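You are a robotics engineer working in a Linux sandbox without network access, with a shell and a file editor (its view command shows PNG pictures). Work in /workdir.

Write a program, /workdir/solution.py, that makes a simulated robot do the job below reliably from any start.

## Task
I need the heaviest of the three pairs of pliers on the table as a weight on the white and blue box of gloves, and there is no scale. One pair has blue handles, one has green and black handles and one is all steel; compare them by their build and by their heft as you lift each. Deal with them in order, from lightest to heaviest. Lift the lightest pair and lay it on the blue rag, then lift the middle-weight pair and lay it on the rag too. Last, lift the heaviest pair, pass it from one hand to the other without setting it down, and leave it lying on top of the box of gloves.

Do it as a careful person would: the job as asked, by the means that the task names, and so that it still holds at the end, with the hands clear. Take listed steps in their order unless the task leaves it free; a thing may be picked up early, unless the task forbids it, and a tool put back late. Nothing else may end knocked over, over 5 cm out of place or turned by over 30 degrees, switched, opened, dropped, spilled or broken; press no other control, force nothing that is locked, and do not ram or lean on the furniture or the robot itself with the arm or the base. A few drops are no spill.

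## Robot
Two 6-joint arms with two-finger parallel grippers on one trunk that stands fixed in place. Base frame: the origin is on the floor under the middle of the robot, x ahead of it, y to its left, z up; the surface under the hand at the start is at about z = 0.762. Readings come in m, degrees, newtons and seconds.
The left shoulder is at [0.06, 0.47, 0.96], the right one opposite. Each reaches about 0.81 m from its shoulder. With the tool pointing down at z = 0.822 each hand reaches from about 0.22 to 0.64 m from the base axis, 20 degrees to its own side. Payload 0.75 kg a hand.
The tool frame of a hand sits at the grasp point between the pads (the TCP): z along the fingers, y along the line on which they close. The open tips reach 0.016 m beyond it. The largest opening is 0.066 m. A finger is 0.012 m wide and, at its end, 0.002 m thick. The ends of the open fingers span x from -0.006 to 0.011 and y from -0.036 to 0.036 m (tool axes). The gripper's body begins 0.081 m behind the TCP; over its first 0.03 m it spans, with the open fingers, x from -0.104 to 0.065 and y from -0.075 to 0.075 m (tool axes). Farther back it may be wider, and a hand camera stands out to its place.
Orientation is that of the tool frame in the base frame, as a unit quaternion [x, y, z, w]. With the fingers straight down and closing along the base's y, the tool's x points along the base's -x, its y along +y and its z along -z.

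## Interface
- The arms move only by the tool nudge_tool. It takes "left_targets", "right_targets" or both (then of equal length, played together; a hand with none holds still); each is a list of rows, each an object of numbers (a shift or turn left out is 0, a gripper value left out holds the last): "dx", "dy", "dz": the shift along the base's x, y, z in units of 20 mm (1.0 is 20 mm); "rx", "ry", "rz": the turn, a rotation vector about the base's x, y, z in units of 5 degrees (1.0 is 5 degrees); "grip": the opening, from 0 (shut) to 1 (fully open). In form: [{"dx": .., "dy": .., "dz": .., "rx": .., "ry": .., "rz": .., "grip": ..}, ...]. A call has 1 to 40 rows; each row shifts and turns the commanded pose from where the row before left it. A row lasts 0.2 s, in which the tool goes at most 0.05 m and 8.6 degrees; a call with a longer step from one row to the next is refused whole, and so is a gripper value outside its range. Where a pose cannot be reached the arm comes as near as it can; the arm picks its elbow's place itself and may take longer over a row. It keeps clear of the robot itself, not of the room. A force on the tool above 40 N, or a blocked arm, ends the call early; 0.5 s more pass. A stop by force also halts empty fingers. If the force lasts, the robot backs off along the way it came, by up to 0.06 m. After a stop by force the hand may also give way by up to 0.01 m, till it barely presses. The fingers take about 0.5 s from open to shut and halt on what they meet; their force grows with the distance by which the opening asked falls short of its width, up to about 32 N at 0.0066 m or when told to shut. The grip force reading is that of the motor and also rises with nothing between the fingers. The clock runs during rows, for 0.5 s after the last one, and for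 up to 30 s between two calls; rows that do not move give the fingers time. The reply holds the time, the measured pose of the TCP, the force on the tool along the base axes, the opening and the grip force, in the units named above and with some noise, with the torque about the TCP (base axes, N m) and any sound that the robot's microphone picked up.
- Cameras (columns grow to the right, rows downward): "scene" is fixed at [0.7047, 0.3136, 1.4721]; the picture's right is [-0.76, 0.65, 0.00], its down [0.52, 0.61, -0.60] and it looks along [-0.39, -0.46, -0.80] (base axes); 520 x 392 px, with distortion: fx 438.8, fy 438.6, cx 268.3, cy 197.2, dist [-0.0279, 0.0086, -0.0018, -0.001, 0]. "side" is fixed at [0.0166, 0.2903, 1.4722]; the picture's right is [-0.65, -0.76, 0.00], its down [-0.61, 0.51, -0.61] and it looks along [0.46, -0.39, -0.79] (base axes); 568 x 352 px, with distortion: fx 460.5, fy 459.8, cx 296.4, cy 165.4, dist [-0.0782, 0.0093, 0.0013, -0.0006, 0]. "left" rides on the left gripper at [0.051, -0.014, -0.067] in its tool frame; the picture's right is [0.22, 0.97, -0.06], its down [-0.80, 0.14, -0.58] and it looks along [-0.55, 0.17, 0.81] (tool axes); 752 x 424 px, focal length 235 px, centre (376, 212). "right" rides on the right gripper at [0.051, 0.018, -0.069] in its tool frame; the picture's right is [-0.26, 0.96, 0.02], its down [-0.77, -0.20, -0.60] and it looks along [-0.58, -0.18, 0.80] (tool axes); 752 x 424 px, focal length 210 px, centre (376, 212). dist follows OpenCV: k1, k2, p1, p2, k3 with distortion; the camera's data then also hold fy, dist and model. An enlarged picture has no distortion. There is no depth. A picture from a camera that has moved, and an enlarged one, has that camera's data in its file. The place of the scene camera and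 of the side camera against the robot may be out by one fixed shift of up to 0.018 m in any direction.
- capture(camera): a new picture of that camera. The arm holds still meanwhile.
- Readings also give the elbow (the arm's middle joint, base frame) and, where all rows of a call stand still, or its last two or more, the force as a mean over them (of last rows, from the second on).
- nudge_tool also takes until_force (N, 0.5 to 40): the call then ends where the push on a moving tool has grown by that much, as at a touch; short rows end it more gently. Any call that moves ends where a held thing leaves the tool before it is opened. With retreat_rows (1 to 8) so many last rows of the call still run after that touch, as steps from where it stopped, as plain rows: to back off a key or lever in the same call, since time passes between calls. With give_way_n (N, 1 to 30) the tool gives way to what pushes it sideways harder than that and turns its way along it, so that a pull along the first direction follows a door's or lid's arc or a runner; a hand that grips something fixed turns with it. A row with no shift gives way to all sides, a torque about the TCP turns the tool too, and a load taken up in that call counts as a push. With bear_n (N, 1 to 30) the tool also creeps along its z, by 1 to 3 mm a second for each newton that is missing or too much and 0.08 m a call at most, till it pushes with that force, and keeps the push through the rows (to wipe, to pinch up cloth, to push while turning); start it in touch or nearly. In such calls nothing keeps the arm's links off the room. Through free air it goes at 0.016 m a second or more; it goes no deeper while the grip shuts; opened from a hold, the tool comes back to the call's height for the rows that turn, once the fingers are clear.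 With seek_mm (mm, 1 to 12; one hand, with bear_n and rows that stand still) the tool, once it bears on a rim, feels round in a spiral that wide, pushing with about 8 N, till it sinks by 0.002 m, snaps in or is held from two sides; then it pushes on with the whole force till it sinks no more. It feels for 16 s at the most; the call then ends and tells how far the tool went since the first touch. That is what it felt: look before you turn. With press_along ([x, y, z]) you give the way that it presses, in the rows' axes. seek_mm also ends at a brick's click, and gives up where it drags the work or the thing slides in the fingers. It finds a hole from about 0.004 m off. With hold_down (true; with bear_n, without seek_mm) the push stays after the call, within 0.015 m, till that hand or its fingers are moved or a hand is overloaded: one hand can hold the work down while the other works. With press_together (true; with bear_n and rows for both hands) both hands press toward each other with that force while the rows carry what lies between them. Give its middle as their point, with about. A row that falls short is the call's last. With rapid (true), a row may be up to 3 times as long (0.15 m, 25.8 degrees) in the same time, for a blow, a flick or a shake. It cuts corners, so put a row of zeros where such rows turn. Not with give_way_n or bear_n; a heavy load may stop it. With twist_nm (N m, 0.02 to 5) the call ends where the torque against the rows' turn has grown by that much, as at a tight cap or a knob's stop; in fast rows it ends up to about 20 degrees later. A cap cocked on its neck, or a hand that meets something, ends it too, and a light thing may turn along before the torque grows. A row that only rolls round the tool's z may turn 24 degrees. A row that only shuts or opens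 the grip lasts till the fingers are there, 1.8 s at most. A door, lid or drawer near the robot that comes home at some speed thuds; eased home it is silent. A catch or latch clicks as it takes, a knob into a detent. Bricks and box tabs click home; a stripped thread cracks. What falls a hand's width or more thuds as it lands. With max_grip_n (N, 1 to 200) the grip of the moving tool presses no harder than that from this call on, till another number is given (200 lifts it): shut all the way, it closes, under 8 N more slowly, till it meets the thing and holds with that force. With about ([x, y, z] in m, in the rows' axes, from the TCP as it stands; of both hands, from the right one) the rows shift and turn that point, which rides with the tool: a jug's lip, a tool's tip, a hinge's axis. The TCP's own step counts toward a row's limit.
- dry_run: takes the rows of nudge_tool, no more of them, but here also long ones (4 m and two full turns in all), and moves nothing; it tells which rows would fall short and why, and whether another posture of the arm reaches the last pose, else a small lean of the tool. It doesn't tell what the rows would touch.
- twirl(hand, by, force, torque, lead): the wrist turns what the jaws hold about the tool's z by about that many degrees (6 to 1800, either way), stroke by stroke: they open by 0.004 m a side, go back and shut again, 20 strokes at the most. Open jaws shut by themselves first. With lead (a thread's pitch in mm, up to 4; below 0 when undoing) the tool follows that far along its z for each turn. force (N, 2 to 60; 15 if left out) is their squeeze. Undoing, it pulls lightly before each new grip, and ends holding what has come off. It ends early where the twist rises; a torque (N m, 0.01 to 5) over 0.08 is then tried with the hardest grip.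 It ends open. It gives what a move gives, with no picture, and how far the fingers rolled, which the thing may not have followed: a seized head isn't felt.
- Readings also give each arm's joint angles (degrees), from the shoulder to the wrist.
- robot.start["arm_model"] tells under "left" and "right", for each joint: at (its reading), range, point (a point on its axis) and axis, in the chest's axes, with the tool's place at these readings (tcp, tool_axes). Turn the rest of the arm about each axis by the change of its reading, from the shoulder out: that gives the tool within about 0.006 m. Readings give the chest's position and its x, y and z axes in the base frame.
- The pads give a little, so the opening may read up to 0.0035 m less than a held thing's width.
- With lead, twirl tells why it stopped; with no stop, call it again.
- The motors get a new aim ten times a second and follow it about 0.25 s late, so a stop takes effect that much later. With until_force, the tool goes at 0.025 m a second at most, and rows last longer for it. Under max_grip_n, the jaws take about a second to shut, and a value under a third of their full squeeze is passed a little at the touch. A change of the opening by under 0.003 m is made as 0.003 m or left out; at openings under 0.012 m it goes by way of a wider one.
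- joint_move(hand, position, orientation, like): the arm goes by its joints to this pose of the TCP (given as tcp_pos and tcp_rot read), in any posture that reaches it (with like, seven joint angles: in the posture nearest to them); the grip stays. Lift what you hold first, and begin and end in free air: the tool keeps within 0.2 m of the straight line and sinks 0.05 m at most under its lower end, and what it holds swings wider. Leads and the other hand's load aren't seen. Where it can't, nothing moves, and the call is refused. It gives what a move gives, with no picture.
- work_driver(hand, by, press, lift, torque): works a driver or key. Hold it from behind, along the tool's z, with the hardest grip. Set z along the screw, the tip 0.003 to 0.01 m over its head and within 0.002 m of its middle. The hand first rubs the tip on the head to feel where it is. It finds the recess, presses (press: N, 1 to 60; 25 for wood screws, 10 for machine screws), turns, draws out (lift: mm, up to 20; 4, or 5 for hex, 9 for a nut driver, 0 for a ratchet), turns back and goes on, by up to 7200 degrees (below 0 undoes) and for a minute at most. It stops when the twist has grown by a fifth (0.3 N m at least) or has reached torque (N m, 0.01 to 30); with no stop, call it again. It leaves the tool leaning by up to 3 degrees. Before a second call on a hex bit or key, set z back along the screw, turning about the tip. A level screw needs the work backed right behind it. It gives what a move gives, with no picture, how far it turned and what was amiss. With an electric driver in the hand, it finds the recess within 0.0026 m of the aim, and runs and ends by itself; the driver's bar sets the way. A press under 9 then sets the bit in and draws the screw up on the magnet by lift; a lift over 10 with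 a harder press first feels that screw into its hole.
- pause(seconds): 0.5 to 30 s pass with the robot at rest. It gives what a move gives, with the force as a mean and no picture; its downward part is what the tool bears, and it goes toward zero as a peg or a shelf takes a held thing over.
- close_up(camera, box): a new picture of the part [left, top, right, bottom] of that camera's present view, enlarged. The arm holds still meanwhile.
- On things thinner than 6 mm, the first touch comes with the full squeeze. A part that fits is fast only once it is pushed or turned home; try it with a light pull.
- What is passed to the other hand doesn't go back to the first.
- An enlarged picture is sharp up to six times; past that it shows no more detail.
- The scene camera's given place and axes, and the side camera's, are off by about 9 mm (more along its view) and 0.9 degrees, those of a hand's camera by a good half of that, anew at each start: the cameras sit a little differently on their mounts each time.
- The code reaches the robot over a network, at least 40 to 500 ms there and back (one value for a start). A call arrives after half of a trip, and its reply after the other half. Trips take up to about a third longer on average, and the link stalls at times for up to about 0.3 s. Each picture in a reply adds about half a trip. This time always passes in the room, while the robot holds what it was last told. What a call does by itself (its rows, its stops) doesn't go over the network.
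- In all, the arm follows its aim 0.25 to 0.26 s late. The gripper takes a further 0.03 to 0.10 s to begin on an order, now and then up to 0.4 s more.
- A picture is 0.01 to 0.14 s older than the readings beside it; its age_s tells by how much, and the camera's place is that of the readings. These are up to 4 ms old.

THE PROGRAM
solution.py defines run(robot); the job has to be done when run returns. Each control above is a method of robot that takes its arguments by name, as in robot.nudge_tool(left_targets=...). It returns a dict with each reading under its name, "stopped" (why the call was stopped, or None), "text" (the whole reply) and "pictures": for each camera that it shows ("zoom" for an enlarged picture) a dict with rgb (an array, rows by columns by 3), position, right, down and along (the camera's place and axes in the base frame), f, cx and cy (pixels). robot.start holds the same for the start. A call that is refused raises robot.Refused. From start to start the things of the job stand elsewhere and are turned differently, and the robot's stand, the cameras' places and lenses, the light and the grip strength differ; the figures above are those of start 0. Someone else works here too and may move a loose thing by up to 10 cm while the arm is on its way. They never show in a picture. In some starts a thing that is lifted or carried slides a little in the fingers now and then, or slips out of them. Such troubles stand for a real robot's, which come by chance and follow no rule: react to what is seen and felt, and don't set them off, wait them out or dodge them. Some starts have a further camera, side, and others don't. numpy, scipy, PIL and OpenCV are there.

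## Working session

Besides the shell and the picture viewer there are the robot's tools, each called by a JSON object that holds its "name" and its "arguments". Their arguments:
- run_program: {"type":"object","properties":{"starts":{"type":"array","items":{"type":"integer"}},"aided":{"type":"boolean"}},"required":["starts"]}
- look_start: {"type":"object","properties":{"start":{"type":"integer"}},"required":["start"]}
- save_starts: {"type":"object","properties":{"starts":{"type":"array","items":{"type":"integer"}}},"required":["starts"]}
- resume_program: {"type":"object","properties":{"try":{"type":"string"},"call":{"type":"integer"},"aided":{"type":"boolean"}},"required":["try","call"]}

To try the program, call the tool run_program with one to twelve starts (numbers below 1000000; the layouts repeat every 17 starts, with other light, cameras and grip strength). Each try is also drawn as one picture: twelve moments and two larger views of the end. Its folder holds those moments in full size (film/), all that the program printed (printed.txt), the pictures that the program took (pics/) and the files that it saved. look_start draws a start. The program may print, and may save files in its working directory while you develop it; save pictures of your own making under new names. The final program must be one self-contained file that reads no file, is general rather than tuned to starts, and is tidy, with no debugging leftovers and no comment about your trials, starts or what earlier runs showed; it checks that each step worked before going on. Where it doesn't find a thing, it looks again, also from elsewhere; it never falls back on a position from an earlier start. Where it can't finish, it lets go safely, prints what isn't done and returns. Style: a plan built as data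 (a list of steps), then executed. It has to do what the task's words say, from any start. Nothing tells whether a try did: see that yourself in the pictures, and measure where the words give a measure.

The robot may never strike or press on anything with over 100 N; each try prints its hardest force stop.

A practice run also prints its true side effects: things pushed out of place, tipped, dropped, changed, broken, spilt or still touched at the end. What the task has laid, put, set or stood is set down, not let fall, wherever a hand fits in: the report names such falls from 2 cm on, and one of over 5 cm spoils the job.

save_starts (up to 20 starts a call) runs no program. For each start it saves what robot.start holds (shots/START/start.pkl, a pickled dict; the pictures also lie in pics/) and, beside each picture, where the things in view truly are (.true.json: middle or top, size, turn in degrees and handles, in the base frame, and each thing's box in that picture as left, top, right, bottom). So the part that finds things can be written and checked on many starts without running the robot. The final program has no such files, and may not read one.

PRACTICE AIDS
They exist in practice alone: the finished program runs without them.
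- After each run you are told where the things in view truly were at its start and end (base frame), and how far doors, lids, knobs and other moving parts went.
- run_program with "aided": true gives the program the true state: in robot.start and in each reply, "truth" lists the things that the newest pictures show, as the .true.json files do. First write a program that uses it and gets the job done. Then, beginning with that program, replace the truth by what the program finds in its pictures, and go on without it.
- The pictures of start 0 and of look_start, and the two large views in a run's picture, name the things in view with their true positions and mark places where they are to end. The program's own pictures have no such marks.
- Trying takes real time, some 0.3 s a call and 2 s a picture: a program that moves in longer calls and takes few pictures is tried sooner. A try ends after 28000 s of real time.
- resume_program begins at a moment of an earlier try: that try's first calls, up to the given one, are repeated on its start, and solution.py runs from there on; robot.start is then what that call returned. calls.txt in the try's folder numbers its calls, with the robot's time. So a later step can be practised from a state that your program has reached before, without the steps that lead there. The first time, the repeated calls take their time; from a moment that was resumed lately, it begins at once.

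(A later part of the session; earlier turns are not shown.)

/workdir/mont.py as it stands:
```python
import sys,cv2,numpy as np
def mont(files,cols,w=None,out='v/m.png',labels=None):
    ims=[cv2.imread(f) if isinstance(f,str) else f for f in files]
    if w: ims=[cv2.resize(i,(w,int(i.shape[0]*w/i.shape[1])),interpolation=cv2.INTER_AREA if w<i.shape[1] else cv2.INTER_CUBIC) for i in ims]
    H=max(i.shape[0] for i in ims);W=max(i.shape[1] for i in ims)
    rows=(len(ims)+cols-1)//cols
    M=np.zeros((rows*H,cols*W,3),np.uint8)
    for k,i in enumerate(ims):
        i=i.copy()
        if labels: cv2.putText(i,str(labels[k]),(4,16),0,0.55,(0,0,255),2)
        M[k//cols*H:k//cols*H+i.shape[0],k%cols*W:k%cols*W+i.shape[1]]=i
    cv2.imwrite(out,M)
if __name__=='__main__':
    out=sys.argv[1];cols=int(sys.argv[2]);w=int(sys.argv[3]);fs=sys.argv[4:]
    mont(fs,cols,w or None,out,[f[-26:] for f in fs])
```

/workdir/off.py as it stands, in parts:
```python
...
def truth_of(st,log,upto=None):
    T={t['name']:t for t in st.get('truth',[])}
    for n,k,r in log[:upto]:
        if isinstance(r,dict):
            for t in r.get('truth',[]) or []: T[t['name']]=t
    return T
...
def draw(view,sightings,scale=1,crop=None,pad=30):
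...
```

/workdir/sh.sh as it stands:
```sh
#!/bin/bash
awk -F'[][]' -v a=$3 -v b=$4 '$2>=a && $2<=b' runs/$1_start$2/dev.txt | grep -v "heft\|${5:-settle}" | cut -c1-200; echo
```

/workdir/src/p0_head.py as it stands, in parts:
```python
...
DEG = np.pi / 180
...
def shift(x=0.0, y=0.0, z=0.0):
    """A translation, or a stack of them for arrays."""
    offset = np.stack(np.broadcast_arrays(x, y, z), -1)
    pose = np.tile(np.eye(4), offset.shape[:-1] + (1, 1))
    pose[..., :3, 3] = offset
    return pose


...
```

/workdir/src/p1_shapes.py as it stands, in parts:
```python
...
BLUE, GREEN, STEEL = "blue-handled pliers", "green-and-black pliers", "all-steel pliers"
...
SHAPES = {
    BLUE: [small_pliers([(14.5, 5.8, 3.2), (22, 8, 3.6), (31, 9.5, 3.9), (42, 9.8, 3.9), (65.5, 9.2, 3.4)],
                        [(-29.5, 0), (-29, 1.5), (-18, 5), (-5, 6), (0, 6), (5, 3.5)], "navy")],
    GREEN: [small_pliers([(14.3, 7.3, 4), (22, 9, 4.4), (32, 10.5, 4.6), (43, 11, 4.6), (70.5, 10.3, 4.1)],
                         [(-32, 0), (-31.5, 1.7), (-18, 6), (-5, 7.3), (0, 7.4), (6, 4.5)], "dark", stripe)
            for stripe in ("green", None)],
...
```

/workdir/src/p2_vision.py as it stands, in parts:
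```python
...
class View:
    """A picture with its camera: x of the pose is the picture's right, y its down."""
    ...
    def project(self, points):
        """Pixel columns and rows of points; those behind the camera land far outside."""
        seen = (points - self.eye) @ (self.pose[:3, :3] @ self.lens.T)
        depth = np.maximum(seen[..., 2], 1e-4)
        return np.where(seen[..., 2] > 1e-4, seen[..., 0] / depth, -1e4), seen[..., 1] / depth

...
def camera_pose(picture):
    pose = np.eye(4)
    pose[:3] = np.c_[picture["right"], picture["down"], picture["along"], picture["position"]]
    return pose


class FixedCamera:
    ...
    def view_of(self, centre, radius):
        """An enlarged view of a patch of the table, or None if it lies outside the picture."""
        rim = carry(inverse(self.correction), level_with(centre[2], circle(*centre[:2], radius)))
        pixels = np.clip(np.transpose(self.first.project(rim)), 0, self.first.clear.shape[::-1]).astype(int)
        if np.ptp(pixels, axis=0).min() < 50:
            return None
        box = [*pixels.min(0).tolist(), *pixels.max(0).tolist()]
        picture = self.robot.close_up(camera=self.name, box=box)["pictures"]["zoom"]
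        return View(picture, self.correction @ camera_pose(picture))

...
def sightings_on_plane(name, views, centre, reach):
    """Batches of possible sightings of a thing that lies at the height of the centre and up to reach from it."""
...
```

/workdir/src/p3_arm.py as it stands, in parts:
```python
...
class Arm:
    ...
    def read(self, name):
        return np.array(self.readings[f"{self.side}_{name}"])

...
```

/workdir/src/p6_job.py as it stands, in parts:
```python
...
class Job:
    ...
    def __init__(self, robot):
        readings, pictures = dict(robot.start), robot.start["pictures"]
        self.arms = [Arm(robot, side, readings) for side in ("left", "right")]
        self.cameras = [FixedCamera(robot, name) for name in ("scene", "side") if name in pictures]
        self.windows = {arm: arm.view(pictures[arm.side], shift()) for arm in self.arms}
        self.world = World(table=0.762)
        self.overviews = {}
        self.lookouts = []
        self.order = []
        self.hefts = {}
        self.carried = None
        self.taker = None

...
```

```bash
cd /workdir && ls runs/015_start77 runs/015_start77/film; ls runs/015_start77/pics | sed -n 25,60p; ./sh.sh 015 77 245 290
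```

```text
runs/015_start77:
calls.txt
dev.txt
film
film.png
log.pkl
looks.pkl
pics
printed.txt
solution.py

runs/015_start77/film:
00_0s.png
01_44s.png
02_113s.png
03_187s.png
04_360s.png
05_566s.png
06_785s.png
07_977s.png
08_1350s.png
09_1667s.png
10_2163s.png
11_2310s.png
027_right.json
027_right.png
029_right.json
029_right.png
033_scene.json
033_scene.png
034_side.json
034_side.png
035_left.json
035_left.png
036_right.json
036_right.png
041_right.json
041_right.png
045_right.json
045_right.png
047_right.json
047_right.png
053_zoom.json
053_zoom.png
054_zoom.json
054_zoom.png
055_scene.json
055_scene.png
056_side.json
056_side.png
057_zoom.json
057_zoom.png
058_zoom.json
058_zoom.png
072_left.json
072_left.png
074_left.json
074_left.png
096_left.json
096_left.png
[245] Done: pass the heaviest pliers to the other hand.
[246]    cands [(0.76, 0.85), (0.68, 0.84), (0.67, 0.39), (0.74, 0.85), (0.68, 0.44)]
[246]    look ('all-steel pliers', 1) (array([-1.1, -2. , -0.9, -1.7,  0.9,  1.9]), 'hinge 0 m 0.76 sh 0.85')
[252]    DROP all-steel pliers right [ 0.4051 -0.0495  0.8946]
[255] While trying to lay the heaviest pliers on the box of gloves: the pliers slipped out of the right hand.
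[258]    find blue-handled pliers 0.36 [0.4779 0.0511 0.7532]
[258]    find green-and-black pliers 0.58 [0.4789 0.0448 0.7537]
[258]    find all-steel pliers 0.38 [ 0.4446 -0.2936  0.7568]
[259]    find blue-handled pliers 0.3 [0.4328 0.1783 0.7543]
[259]    find green-and-black pliers 0.4 [ 0.3645 -0.3124  0.7539]
[259]    find all-steel pliers 0.39 [ 0.3918 -0.3415  0.7574]
[259]    viewpoint right 2.1975782233383017
[263]    find blue-handled pliers 0.31 [ 0.4729 -0.2914  0.7532]
[263]    find green-and-black pliers 0.82 [0.3597 0.1815 0.7613]
[263]    note green-and-black pliers [0.3641 0.1551 0.7567] 99 size 0.997 hinge 1 m 1.04 sh 0.50
[263]    find all-steel pliers 0.47 [ 0.4498 -0.3001  0.7574]
[263]    viewpoint left 2.886865685155393
[271]    find blue-handled pliers 0.4 [ 0.4859 -0.1032  0.7532]
[271]    find all-steel pliers 0.53 [ 0.3738 -0.2584  0.7577]
[272]    find blue-handled pliers 1.19 [0.4195 0.174  0.7543]
[272]    note blue-handled pliers [0.422  0.1967 0.7503] -96 size 1.030 hinge 1 m 0.89 sh 1.00
[272]    find all-steel pliers 0.46 [0.4585 0.0495 0.7574]
[273]    find all-steel pliers 0.47 [ 0.4455 -0.1905  0.757 ]
[273]    viewpoint right 2.6485518995462116
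[279]    find all-steel pliers 0.45 [0.4763 0.066  0.7574]
[279]    viewpoint left 3.261104249348923
[285]    find all-steel pliers 0.47 [ 0.5178 -0.0953  0.7574]
[286]    find all-steel pliers 0.42 [ 0.4596 -0.3213  0.7572]
[287]    find all-steel pliers 0.43 [ 0.2746 -0.4225  0.757 ]
[287]    viewpoint right 1.9962953541538884
```

```bash
cd /workdir && ls runs/015_start77/pics | awk -F_ '$1>=250 && $1<=290' | grep png | tr '\n' ' '; python3 -c "
import cv2, glob, numpy as np
fs=[f for f in sorted(glob.glob('runs/015_start77/pics/*.png')) if 256<=int(f.split('/')[-1][:3])<=286]
ims=[cv2.imread(f) for f in fs][:6]
print([(f.split('/')[-1],i.shape) for f,i in zip(fs,ims)])
ims=[cv2.resize(i,(752,int(752*i.shape[0]/i.shape[1]))) for i in ims]
ims=[np.pad(i,((0,max(0,560-i.shape[0])),(0,0),(0,0)))[:560] for i in ims]
cv2.imwrite('v/m.png',np.vstack([np.hstack(ims[k:k+2]) for k in (0,2,4)]))
"
```

```text
262_left.png 268_left.png 273_right.png 276_right.png 283_right.png [('262_left.png', (424, 752, 3)), ('268_left.png', (424, 752, 3)), ('273_right.png', (424, 752, 3)), ('276_right.png', (424, 752, 3)), ('283_right.png', (424, 752, 3))]Traceback (most recent call last):
  File "<string>", line 8, in <module>
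    cv2.imwrite('v/m.png',np.vstack([np.hstack(ims[k:k+2]) for k in (0,2,4)]))
                          ~~~~~~~~~^^^^^^^^^^^^^^^^^^^^^^^^^^^^^^^^^^^^^^^^^^
    return _nx.concatenate(arrs, 0, dtype=dtype, casting=casting)
           ~~~~~~~~~~~~~~~^^^^^^^^^^^^^^^^^^^^^^^^^^^^^^^^^^^^^^^
ValueError: all the input array dimensions except for the concatenation axis must match exactly, but along dimension 1, the array at index 0 has size 1504 and the array at index 2 has size 752
```

View /workdir/v/m.png

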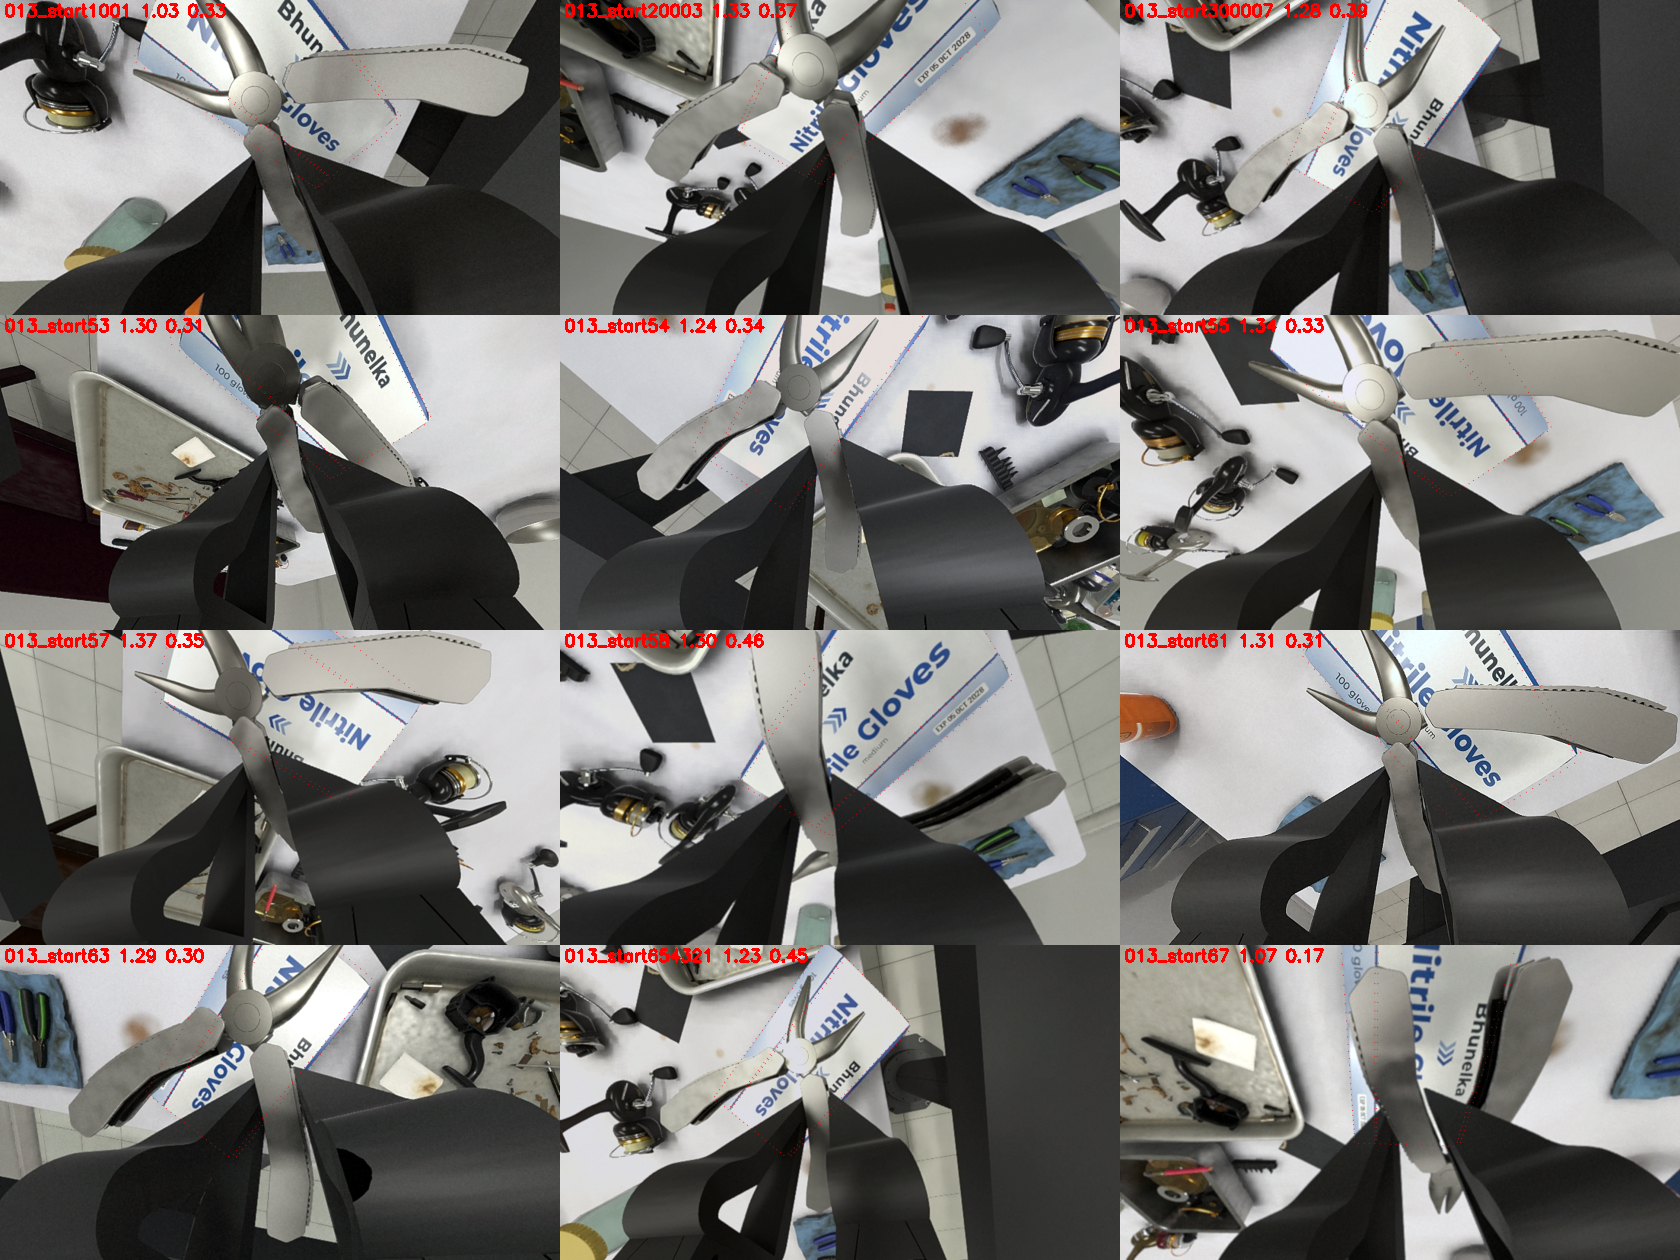

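```bash
cd /workdir && cat > pc.py <<'E'
import sys, pickle, cv2, numpy as np
run, calls = sys.argv[1], [int(c) for c in sys.argv[2:]]
start, log = pickle.load(open('runs/%s_start%s/log.pkl' % tuple(run.split('_')), 'rb'))
ims = []
for c in calls:
    while not (isinstance(log[c-1][2], dict) and log[c-1][0] in ('capture', 'close_up')): c -= 1
    name, kw, r = log[c-1]
    p = r['pictures'].get('zoom') or r['pictures'][kw['camera']]
    i = np.ascontiguousarray(np.asarray(p['rgb'], np.uint8)[..., ::-1])
    s = min(640 / i.shape[1], 440 / i.shape[0]); i = cv2.resize(i, None, fx=s, fy=s)
    i = np.pad(i, ((0, 442 - i.shape[0]), (0, 642 - i.shape[1]), (0, 0)))
    cv2.putText(i, '%d %s' % (c, kw['camera']), (5, 18), 0, 0.6, (0, 0, 255), 2); ims.append(i)
if len(ims) % 2: ims.append(ims[0] * 0)
cv2.imwrite('v/m.png', np.vstack([np.hstack(ims[k:k+2]) for k in range(0, len(ims), 2)]))
E
python3 pc.py 015_77 258 263 272 279
```

```text
(no output)
```

View /workdir/v/m.png

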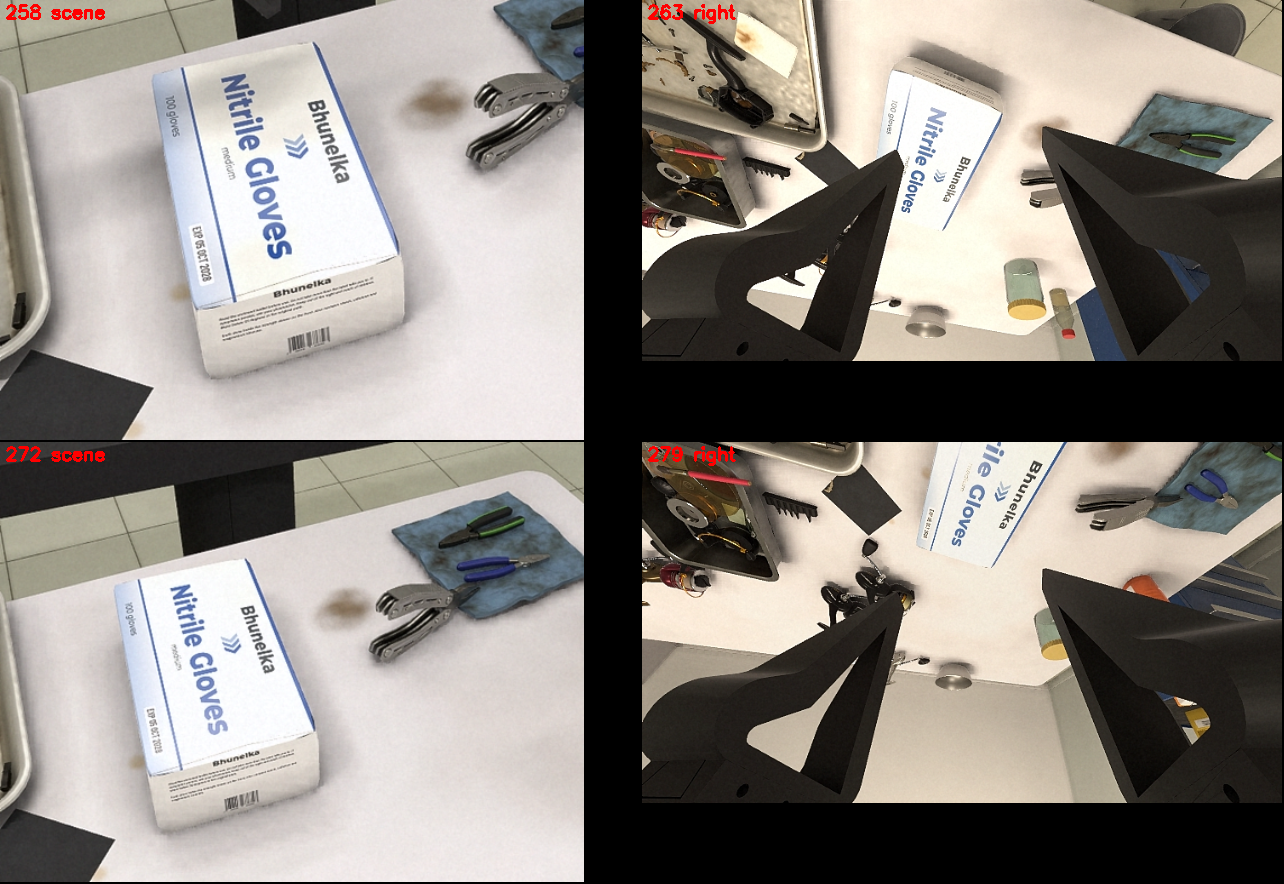

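```bash
cd /workdir && cat off.py ed.py lk2.py; grep 'align\|note\|calibrated' runs/015_start77/dev.txt | head -20
```

```text
import glob
exec(''.join(open(f).read() for f in sorted(glob.glob('/workdir/src/p*.py'))))
import pickle,os,time,types,json,sys
from mont import mont
np.set_printoptions(precision=2,suppress=True,linewidth=220)
TN={BLUE:'small blue pliers',GREEN:'green handled pliers',STEEL:'multitool pliers',BOX:'box of nitrile gloves',RAG:'blue rag'}
HN={BLUE:'small blue pliers handle',GREEN:'green handled pliers handle',STEEL:'multitool handle'}
def truth_of(st,log,upto=None):
    T={t['name']:t for t in st.get('truth',[])}
    for n,k,r in log[:upto]:
        if isinstance(r,dict):
            for t in r.get('truth',[]) or []: T[t['name']]=t
    return T
def true_xy(T,name):
    if name in HN:
        return np.array(T[HN[name]]['pivot']) if HN[name] in T else None
    return np.array(T[TN[name]]['centre'])
def shots_of(st,log):
    rd=dict(st);out=[]
    for i,(n,k,r) in enumerate(log):
        if n=='capture': out.append((i,k['camera'],r['pictures'][k['camera']],dict(rd)))
        elif isinstance(r,dict) and 'left_tcp_pos' in r: rd.update(r)
    return out
def draw(view,sightings,scale=1,crop=None,pad=30):
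    im=np.clip(view.image[...,::-1]*220,0,255).astype(np.uint8)
    im=cv2.resize(im,None,fx=scale,fy=scale,interpolation=cv2.INTER_CUBIC)
    al=[]
    for s in sightings:
        e=np.array([base_cue(c)=='edge' and c!='foot' for c in s.shape.cues])
        P=carry(s.pose,swung(s.shape.points,s.shape.halves,s.hinge)*s.size)[e]
        u,v=view.project(P);u=(u+.5)*scale-.5;v=(v+.5)*scale-.5
        al.append(np.c_[u,v])
        for a,b in zip(u,v):
            if abs(a)<1e4 and abs(b)<1e4: cv2.circle(im,(int(round(a)),int(round(b))),1 if scale>1 else 0,(0,0,255),-1)
    if crop and al:
        al=np.concatenate(al);c=(al.max(0)+al.min(0))/2;h=int((al.max(0)-al.min(0)).max()/2+pad)
        h=min(h,900)
        im=cv2.resize(cv2.getRectSubPix(im,(2*h,2*h),tuple(map(float,c))),(crop,crop),interpolation=cv2.INTER_AREA)
    return im
def true_world(s,face=0):
    T={t['name']:t for k in (s,s+17) for f in glob.glob(f'/workdir/shots/{k}/pics/*.true.json') for t in json.load(open(f))['things']}
    for f in glob.glob('/workdir/v/c*.pkl'):
        if int(os.path.basename(f)[1:-4])%17==s: T={**pickle.load(open(f,'rb'))[1],**T}
    st=pickle.load(open(f'/workdir/shots/{s}/start.pkl','rb'));rd=dict(st)
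    arms=[Arm(types.SimpleNamespace(start=st),k,rd) for k in('left','right')]
    w=World(T[TN[BOX]]['foot_top_z'][0]);z=w.table
    b=T[TN[BOX]];w.things[BOX]=Sighting(SHAPES[BOX][0],shift(*b['centre'][:2],z)@turn('z',b['yaw']*DEG))
    r=T[TN[RAG]];d=np.subtract(r['corners'][1],r['corners'][0]);w.things[RAG]=Sighting(SHAPES[RAG][0],shift(*r['centre'][:2],z)@turn('z',np.arctan2(d[1],d[0])))
    for n in PLIERS:
        t=T[TN[n]];yaw=(t['yaw']+5*(n==STEEL))*DEG
        p=T[HN[n]]['pivot'] if HN[n] in T else carry(shift(*t['centre'])@turn('z',yaw),np.array([(-.02,-.02,0) if n==STEEL else (-.02,.004,0)]))[0]
        w.things[n]=Sighting(SHAPES[n][face if n==STEEL else 0],shift(*p[:2],z)@turn('z',yaw));w.homes.append(w.things[n].middle)
    for k,n in enumerate(('cleaner spray','jar lid')):
        if n in T: w.bystanders+=[replace(p,pose=shift(*T[n]['centre'][:2],z)@turn('z',(T[n]['yaw']+180)*DEG)@shift(-.008*(k==0))@p.pose) for p in (SPRAY_BOTTLE,JAR)[k].solids]
    return w,arms,T
def describe(g):
    return 'at %.0f,%.0f lean %.0f cant %.0f half %d spare %.0f camx %.1f' % (*g.pose[:2, 3] * 1000, np.degrees(np.arcsin(-g.pose[2, 0])), np.degrees(np.arcsin(g.entry[2, 1])), g.half, (g.opening - g.width) * 1000, g.pose[0, 0])
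def sub(f,a,b,n=1):
    f='/workdir/src/'+{0:'p0_head',1:'p1_shapes',2:'p2_vision',3:'p3_arm',4:'p4_world',5:'p5_choice',6:'p6_job'}[f]+'.py'
    s=open(f).read(); assert a in s,(f,a); open(f,'w').write(s.replace(a,b,n))
def between(f,a,b,new):
    f='/workdir/src/'+{0:'p0_head',1:'p1_shapes',2:'p2_vision',3:'p3_arm',4:'p4_world',5:'p5_choice',6:'p6_job'}[f]+'.py'
    s=open(f).read(); i=s.index(a); j=s.index(b,i) if b else len(s); open(f,'w').write(s[:i]+new+s[j:])
exec(open('/workdir/lk.py').read().split("if __name__")[0])
ims=[];labs=[]
for a in sys.argv[1:]:
    d,sel=a.split(':');sel=eval('['+sel+']');d=glob.glob('runs/'+d.replace('_','_start'))[0]
    st,log,L=looks_of(d);done=set()
    for i,v,like,seen,hand,n in L:
        if i+1 not in sel: continue
        done.add(i+1)
        im=draw(v,[],1);im[cv2.morphologyEx(v.clear,cv2.MORPH_GRADIENT,np.ones((2,2)))>0]=(0,255,255)
        s=seen or like;u,w=v.project(carry(s.pose,swung(s.shape.points,s.shape.halves,s.hinge)*s.size)[s.shape.cues=='edge'])
        for a,b in zip(u,w):
            if abs(a)<1e4 and abs(b)<1e4: cv2.circle(im,(int(a),int(b)),1,(0,0,255) if seen else (255,0,255),-1)
        ims.append(im);labs.append(f'{d[14:]}:{i+1} '+('%.2f %.2f'%(seen.match,seen.shown) if seen else 'none'))
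    for i in sel:
        if i not in done and log[i-1][2].get('pictures'):
            for k,p in log[i-1][2]['pictures'].items():
                ims.append(cv2.resize(np.ascontiguousarray(p['rgb'][...,::-1]),(752,424)));labs.append(f'{d[14:]}:{i} {k}')
mont(ims,3 if len(ims)>4 else 2,560 if len(ims)>4 else None,'v/m.png',labs)
[13] calibrated left [ 0.      0.      0.      3.3534  0.5185 -2.6494] 0.7493217336886969
[38] calibrated right [-4.8407 -4.345  -8.4553 -0.6001  0.1008  0.8215] 0.7493217336886969
[42]    align scene [-2.6634  8.6085 -2.9817]
[43]    align side [-2.0906 -9.5384 -0.0825]
[45]    note box of gloves [ 0.4955 -0.1474  0.7493] -2 size 0.995 hinge 0 m 1.13 sh 1.00
[46]    note blue-handled pliers [0.3746 0.0134 0.7493] 77 size 1.015 hinge 0 m 1.05 sh 1.00
[46]    note all-steel pliers [0.6053 0.0962 0.7493] 129 size 1.000 hinge 0 m 1.09 sh 0.74
[47]    note green-and-black pliers [0.3385 0.0403 0.7493] -110 size 0.997 hinge 0 m 0.98 sh 1.00
[59]    note blue-handled pliers [0.3745 0.0134 0.7493] 77 size 1.015 hinge 0 m 1.09 sh 0.99
[85]    note green-and-black pliers [0.3351 0.0395 0.7493] -111 size 0.997 hinge 0 m 0.92 sh 0.66
[85]    note all-steel pliers [0.6051 0.0948 0.7493] 128 size 1.000 hinge 0 m 1.03 sh 0.99
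[85]    note blue-handled pliers [0.3479 0.1057 0.7493] -37 size 1.030 hinge 0 m 1.01 sh 1.00
[92]    note blue-handled pliers [0.348  0.1058 0.7493] -38 size 1.030 hinge 0 m 1.07 sh 1.00
[123]    note blue rag [0.4016 0.1809 0.7493] 10 size 1.018 hinge 0 m 1.20 sh 0.30
[135]    note blue-handled pliers [0.4351 0.2087 0.755 ] -98 size 1.030 hinge 0 m 1.07 sh 1.00
[140]    note blue rag [0.4016 0.1809 0.7493] 7 size 1.018 hinge 0 m 0.95 sh 0.55
[140]    note blue-handled pliers [0.4339 0.201  0.7503] -93 size 1.030 hinge 1 m 0.99 sh 1.00
[150]    note green-and-black pliers [0.3334 0.0399 0.7493] -108 size 0.997 hinge 3 m 1.08 sh 1.00
[178]    note blue rag [0.4016 0.1809 0.7493] 6 size 1.018 hinge 0 m 0.99 sh 0.44
[192]    note green-and-black pliers [0.3755 0.1619 0.7551] 102 size 0.997 hinge 0 m 1.08 sh 1.00
```

```bash
cd /workdir && cat > t28.py <<'E'
exec(open('off.py').read())
st, log = pickle.load(open('runs/015_start77/log.pkl', 'rb'))
corr = {'scene': shift(-.0027, .0086, -.003), 'side': shift(-.002, -.0095, 0)}
ims, labs = [], []
for c in [i for i in range(256, 330) if log[i][0] == 'close_up']:
    n, kw, r = log[c]; p = r['pictures']['zoom']
    v = View(p, corr[kw['camera']] @ camera_pose(p))
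    ctr = np.array([0.47, 0.06, 0.7493])
    u, w = v.project(ctr)
    if not (30 < u < v.clear.shape[1] - 30 and 30 < w < v.clear.shape[0] - 30): continue
    out = []
    for lim in (-42, -60):
        for s in SHAPES[STEEL]: s.hinge = np.array([lim, 0]) * DEG
        found = sum(sightings_on_plane(STEEL, [v], ctr, 0.08), [])
        b = max(found, key=lambda s: s.match)
        out.append(b); ims.append(draw(v, [b], 3, crop=400)); labs.append('%d %s %.2f h %.0f f%d' % (c, kw['camera'], b.match, b.hinge / DEG, SHAPES[STEEL].index(b.shape)))
        print(labs[-1], b.middle, b.size)
    if len(ims) >= 8: break
mont(ims, 4, None, 'v/m.png', labs)
T = truth_of(st, log, 300); print(T['multitool pliers'], T.get('multitool handle'))
E
python3 t28.py
```

```text
257 scene 0.57 h 0 f1 [0.51 0.07 0.76] 1.0185316206662562
257 scene 0.57 h 0 f1 [0.51 0.07 0.76] 1.0185316206662562
271 scene 0.56 h -42 f0 [0.48 0.11 0.76] 0.9531206786579053
271 scene 0.56 h -58 f1 [0.48 0.05 0.76] 0.9978095445257511
299 scene 0.50 h 0 f0 [0.45 0.06 0.76] 0.9953608882989808
299 scene 0.54 h -60 f0 [0.48 0.05 0.76] 0.9744579365640471
300 side 0.39 h -42 f1 [0.47 0.06 0.76] 0.9864875781209083
300 side 0.54 h -60 f0 [0.48 0.04 0.76] 1.0101032057920216
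{'name': 'multitool pliers', 'centre': [0.477, 0.068, 0.767], 'size': [0.113, 0.097, 0.016], 'yaw': -68.0, 'tilt': 90, 'foot_top_z': [0.694, 0.841]} {'name': 'multitool handle', 'centre': [0.482, 0.056, 0.797], 'moves': 'turns', 'axis': [0.93, 0.37, 0.0], 'pivot': [0.466, 0.095, 0.771], 'now': 42.0, 'shut_open': [42.0, 0.0]}
```

View /workdir/v/m.png

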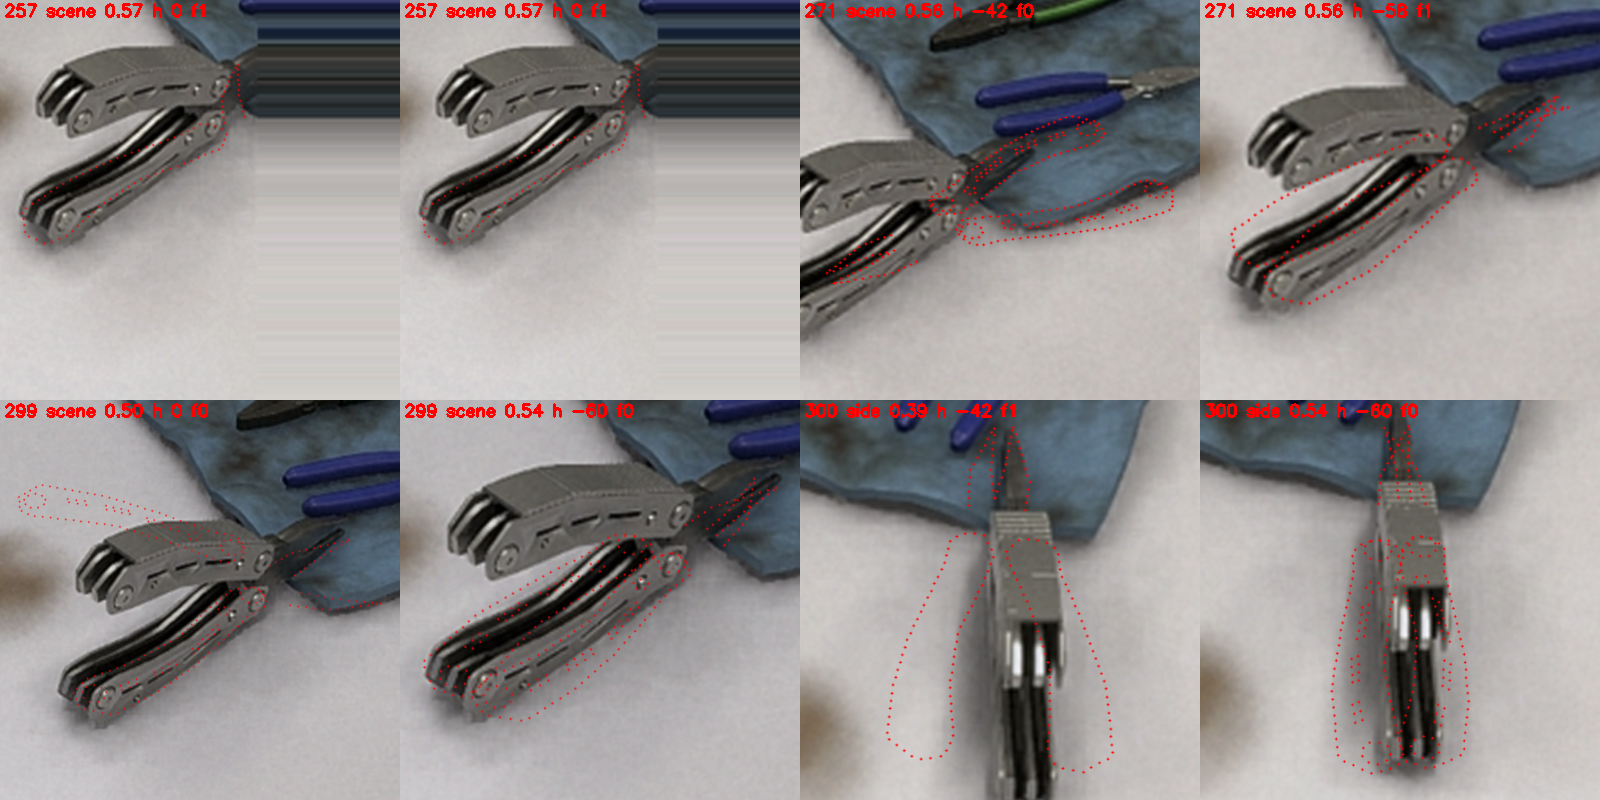

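```bash
cd /workdir && for d in runs/0{0,1}*; do case $d in runs/015*) continue;; esac; [ -f $d/dev.txt ] && grep -H "slipped" $d/dev.txt | cut -c1-170; done; ls runs | tr '\n' ' '
```

```text
runs/010_start19/dev.txt:[52] While trying to lift the lightest pliers: the pliers slipped out of the left hand.
runs/010_start19/dev.txt:[79] While trying to lift the lightest pliers: the pliers slipped out of the left hand.
runs/010_start19/dev.txt:[107] While trying to lift the lightest pliers: the pliers slipped out of the left hand.
runs/010_start19/dev.txt:[133] While trying to lift the lightest pliers: the pliers slipped out of the left hand.
runs/011_start23/dev.txt:[117] While trying to lay the middle-weight pliers on the rag: the pliers slipped out of the left hand.
runs/012_start46/dev.txt:[90] While trying to lay the lightest pliers on the rag: the pliers slipped out of the left hand.
runs/014_start69/dev.txt:[88] While trying to lay the lightest pliers on the rag: the pliers slipped out of the left hand.
002_start1 003_start3 004_start3 005_start3 007_start5 008_start17 008_start18 008_start19 008_start20 008_start22 008_start23 008_start25 008_start27 008_start28 008_start29 008_start30 008_start32 009_start17 010_start17 010_start18 010_start19 010_start27 011_start19 011_start20 011_start21 011_start23 011_start24 011_start27 012_start34 012_start35 012_start39 012_start42 012_start43 012_start45 012_start46 012_start47 012_start48 012_start49 012_start50 013_start1001 013_start20003 013_start300007 013_start53 013_start54 013_start55 013_start57 013_start58 013_start61 013_start63 013_start654321 013_start67 014_start68 014_start69 014_start70 014_start71 014_start72 014_start75 015_start73 015_start74 015_start76 015_start77 015_start79 015_start82 # dev notes
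```

```bash
cd /workdir && ./sh.sh 015 79 243 330 'settle\|cands\|find \|viewpoint'; ./sh.sh 015 73 170 200 'settle\|cands'
```

```text
[243]    DROP all-steel pliers right [ 0.4051 -0.0945  0.9055]
[246] While trying to lay the heaviest pliers on the box of gloves: the pliers slipped out of the right hand.
[249]    note all-steel pliers [0.5372 0.0608 0.7637] -103 size 1.004 hinge -42 m 1.06 sh 1.00
[249]    take all-steel pliers 2.93 ('right', 'at 33,-14 lean 30 cant 0 half -1 spare 24 camx 0.8')
[254]    look ('all-steel pliers', 0) (array([ -8.2,   1.5, -10.4,   0. ,   0. ,  -1.8]), 'hinge -42 m 1.13 sh 1.00')
[256]    look ('all-steel pliers', 0) (array([ 0.1,  1.1, -2. ,  0. ,  0. ,  0.9]), 'hinge -42 m 1.08 sh 0.98')
[256]    note all-steel pliers [0.5379 0.0607 0.7637] -104 size 1.004 hinge -42 m 1.08 sh 0.98
[256]    error right [-0.3805  1.9765  3.3996]
[267]    feel [19.3 16.8 14.3 11.  10.7 10.5  2.8  2.5  1.1  1.1] [-0.9 -0.4 -1.1 -0.2  0.2  0. ] [-6.6 -7.5  8.9]
[269]    clasp 0.015 0.0151 23.2
[273]    look ('all-steel pliers', 0) (array([-1.5,  1.8,  0.2,  4.8,  3.2, -2.7]), 'hinge -41 m 1.12 sh 0.60')
[277]    look ('all-steel pliers', 0) (array([-1.1,  1.5, -0.3,  2.2,  1.5, -3.1]), 'hinge -39 m 1.00 sh 0.60')
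[279]    look ('box of gloves', 0) (array([28.4, -3. , -0. ,  0. ,  0. ,  0.4]), 'hinge 0 m 1.69 sh 0.29')
[279]    error right [-0.3805  1.9765  1.2795]
[279] While trying to lay the heaviest pliers on the box of gloves: the box of gloves did not show in the expected place.
[282]    note box of gloves [ 0.4299 -0.1561  0.7637] 165 size 0.997 hinge 0 m 1.07 sh 1.00
[283]    look ('all-steel pliers', 0) (array([-0.9,  0.7,  0.5, -1. ,  2.2, -2.4]), 'hinge -38 m 1.02 sh 0.59')
[285]    look ('all-steel pliers', 0) (array([-1.1,  1.5, -0.2,  2.4,  1.7, -3. ]), 'hinge -40 m 1.03 sh 0.60')
[287]    look ('box of gloves', 0) (array([25.6, -0.1, -0. ,  0. ,  0. ,  0.2]), 'hinge 0 m 1.52 sh 0.30')
[287]    note box of gloves [ 0.4052 -0.1495  0.7637] 165 size 0.997 hinge 0 m 1.52 sh 0.30
[287]    error right [-0.3805  1.9765  1.2795]
[287] While trying to lay the heaviest pliers on the box of gloves: the box of gloves did not show in the expected place.
[290]    look ('all-steel pliers', 0) (array([-1.2,  1.7, -0.5,  2.4,  1.3, -3.5]), 'hinge -40 m 1.02 sh 0.60')
[293]    look ('all-steel pliers', 0) (array([-0.9,  1.5, -0.3,  1.3,  2.3, -2.5]), 'hinge -39 m 1.03 sh 0.60')
[295]    look ('box of gloves', 0) (array([-23.9,   0.4,  -0. ,   0. ,   0. ,   0.1]), 'hinge 0 m 1.46 sh 0.30')
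[298]    look ('box of gloves', 0) (array([-8.7,  0.4, -0. ,  0. ,  0. , -0.6]), 'hinge 0 m 1.53 sh 0.27')
[298]    error right [-0.3805  1.9765  1.2795]
[298] While trying to lay the heaviest pliers on the box of gloves: the box of gloves did not show in the expected place.
[302]    note box of gloves [ 0.4319 -0.1567  0.7637] 165 size 1.017 hinge 0 m 1.18 sh 1.00
[303]    look ('all-steel pliers', 0) (array([-1.5,  1.7,  0.1,  4. ,  3.5, -2.8]), 'hinge -40 m 1.02 sh 0.60')
[305]    look ('all-steel pliers', 0) (array([-1.4,  1.6,  0.2,  3.9,  3.4, -2.9]), 'hinge -40 m 1.03 sh 0.60')
[307]    look ('box of gloves', 0) (array([ 3.4, -0.9, -0. ,  0. ,  0. ,  0.1]), 'hinge 0 m 1.45 sh 0.30')
[311]    look ('box of gloves', 0) (array([-7.5,  0.2, -0. ,  0. ,  0. , -0.6]), 'hinge 0 m 1.46 sh 0.25')
[311]    note box of gloves [ 0.4319 -0.1567  0.7637] 165 size 1.017 hinge 0 m 1.46 sh 0.25
[311]    error right [-4.5671  2.3295  1.2795]
[316]    feel [17.5 12.3 11.8 11.8 11.7] [  0.    0.3 -11.7  -0.1   0.4   0.1] [-11.9  -6.2  -3.5]
[317]    note all-steel pliers [ 0.39   -0.1438  0.8368] -15 size 1.004 hinge -42 m 1.08 sh 0.98
[322]    look ('box of gloves', 0) (array([ 9.1, -0.1, -0. ,  0. ,  0. ,  0.3]), 'hinge 0 m 0.92 sh 0.75')
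[322]    note box of gloves [ 0.4319 -0.1567  0.7637] 165 size 1.017 hinge 0 m 0.92 sh 0.75
[322]    error right [  4.197   -0.1439 -11.3785]
[322]    look ('all-steel pliers', 0) (array([  6.8,   1.5, -14.4,   0. ,   0. ,  -4.2]), 'hinge -39 m 1.04 sh 0.99')
[322]    note all-steel pliers [ 0.3985 -0.1411  0.8224] -20 size 1.004 hinge -39 m 1.04 sh 0.99
[322]    rests all-steel pliers 0.06139816989383012 -0.000404464755939804
[322] Done: lay the heaviest pliers on the box of gloves.
[327]    note blue-handled pliers [0.4692 0.217  0.7709] -90 size 0.985 hinge 1 m 1.14 sh 1.00
[327]    note green-and-black pliers [0.403  0.2    0.7677] -72 size 0.987 hinge 4 m 0.94 sh 1.00
[327]    note blue rag [0.4345 0.199  0.7637] 3 size 1.007 hinge 0 m 0.88 sh 1.00
[328]    note all-steel pliers [ 0.392  -0.1467  0.8224] -18 size 1.004 hinge -39 m 1.04 sh 1.00
[328]    note box of gloves [ 0.4319 -0.1566  0.7637] 165 size 1.017 hinge 0 m 1.36 sh 1.00
[328]    rests blue-handled pliers 0.04511972729610957 0.005993228790557414
[328]    rests green-and-black pliers 0.05479966219619742 0.00349773276773524
[328]    rests all-steel pliers 0.05693140294797225 -0.000404464755939804
[328] Done: take the hands clear and check the result.
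[328] real s 855 cpu 95

[174] Heft of the all-steel pliers: about 3.2 N, which fits their build.
[174] Done: lift the heaviest pliers.
[175]    look ('all-steel pliers', 0) (array([ 2.6,  0.7, -2.6,  1.1,  1.6,  0.8]), 'hinge 0 m 1.19 sh 0.78')
[175]    meeting 1.8 (array([0.3556, 0.0747, 0.9417]), array([ 0.1311, -0.9817,  0.1382]), 'at 28,27 lean 0 cant 0 half 1 spare 20 camx -0.8')
[178]    DROP all-steel pliers left [0.2863 0.0289 0.9824]
[183]    look ('all-steel pliers', 0) None
[188]    look ('all-steel pliers', 1) (array([-27.6,  14.4, -22.3,   2.1,  -3.4,  -7. ]), 'hinge 0 m 0.83 sh 0.95')
[191]    look ('all-steel pliers', 1) (array([-1.7,  0.8, -0.5,  0.1, -2.7,  0.2]), 'hinge 0 m 0.79 sh 0.97')
[196]    clasp 0.0155 0.0151 33.3
[198] Done: pass the heaviest pliers to the other hand.
[199]    look ('all-steel pliers', 1) (array([-0.1,  0.5, -1.6,  3.3, -0.2,  2. ]), 'hinge 0 m 0.80 sh 0.82')
```

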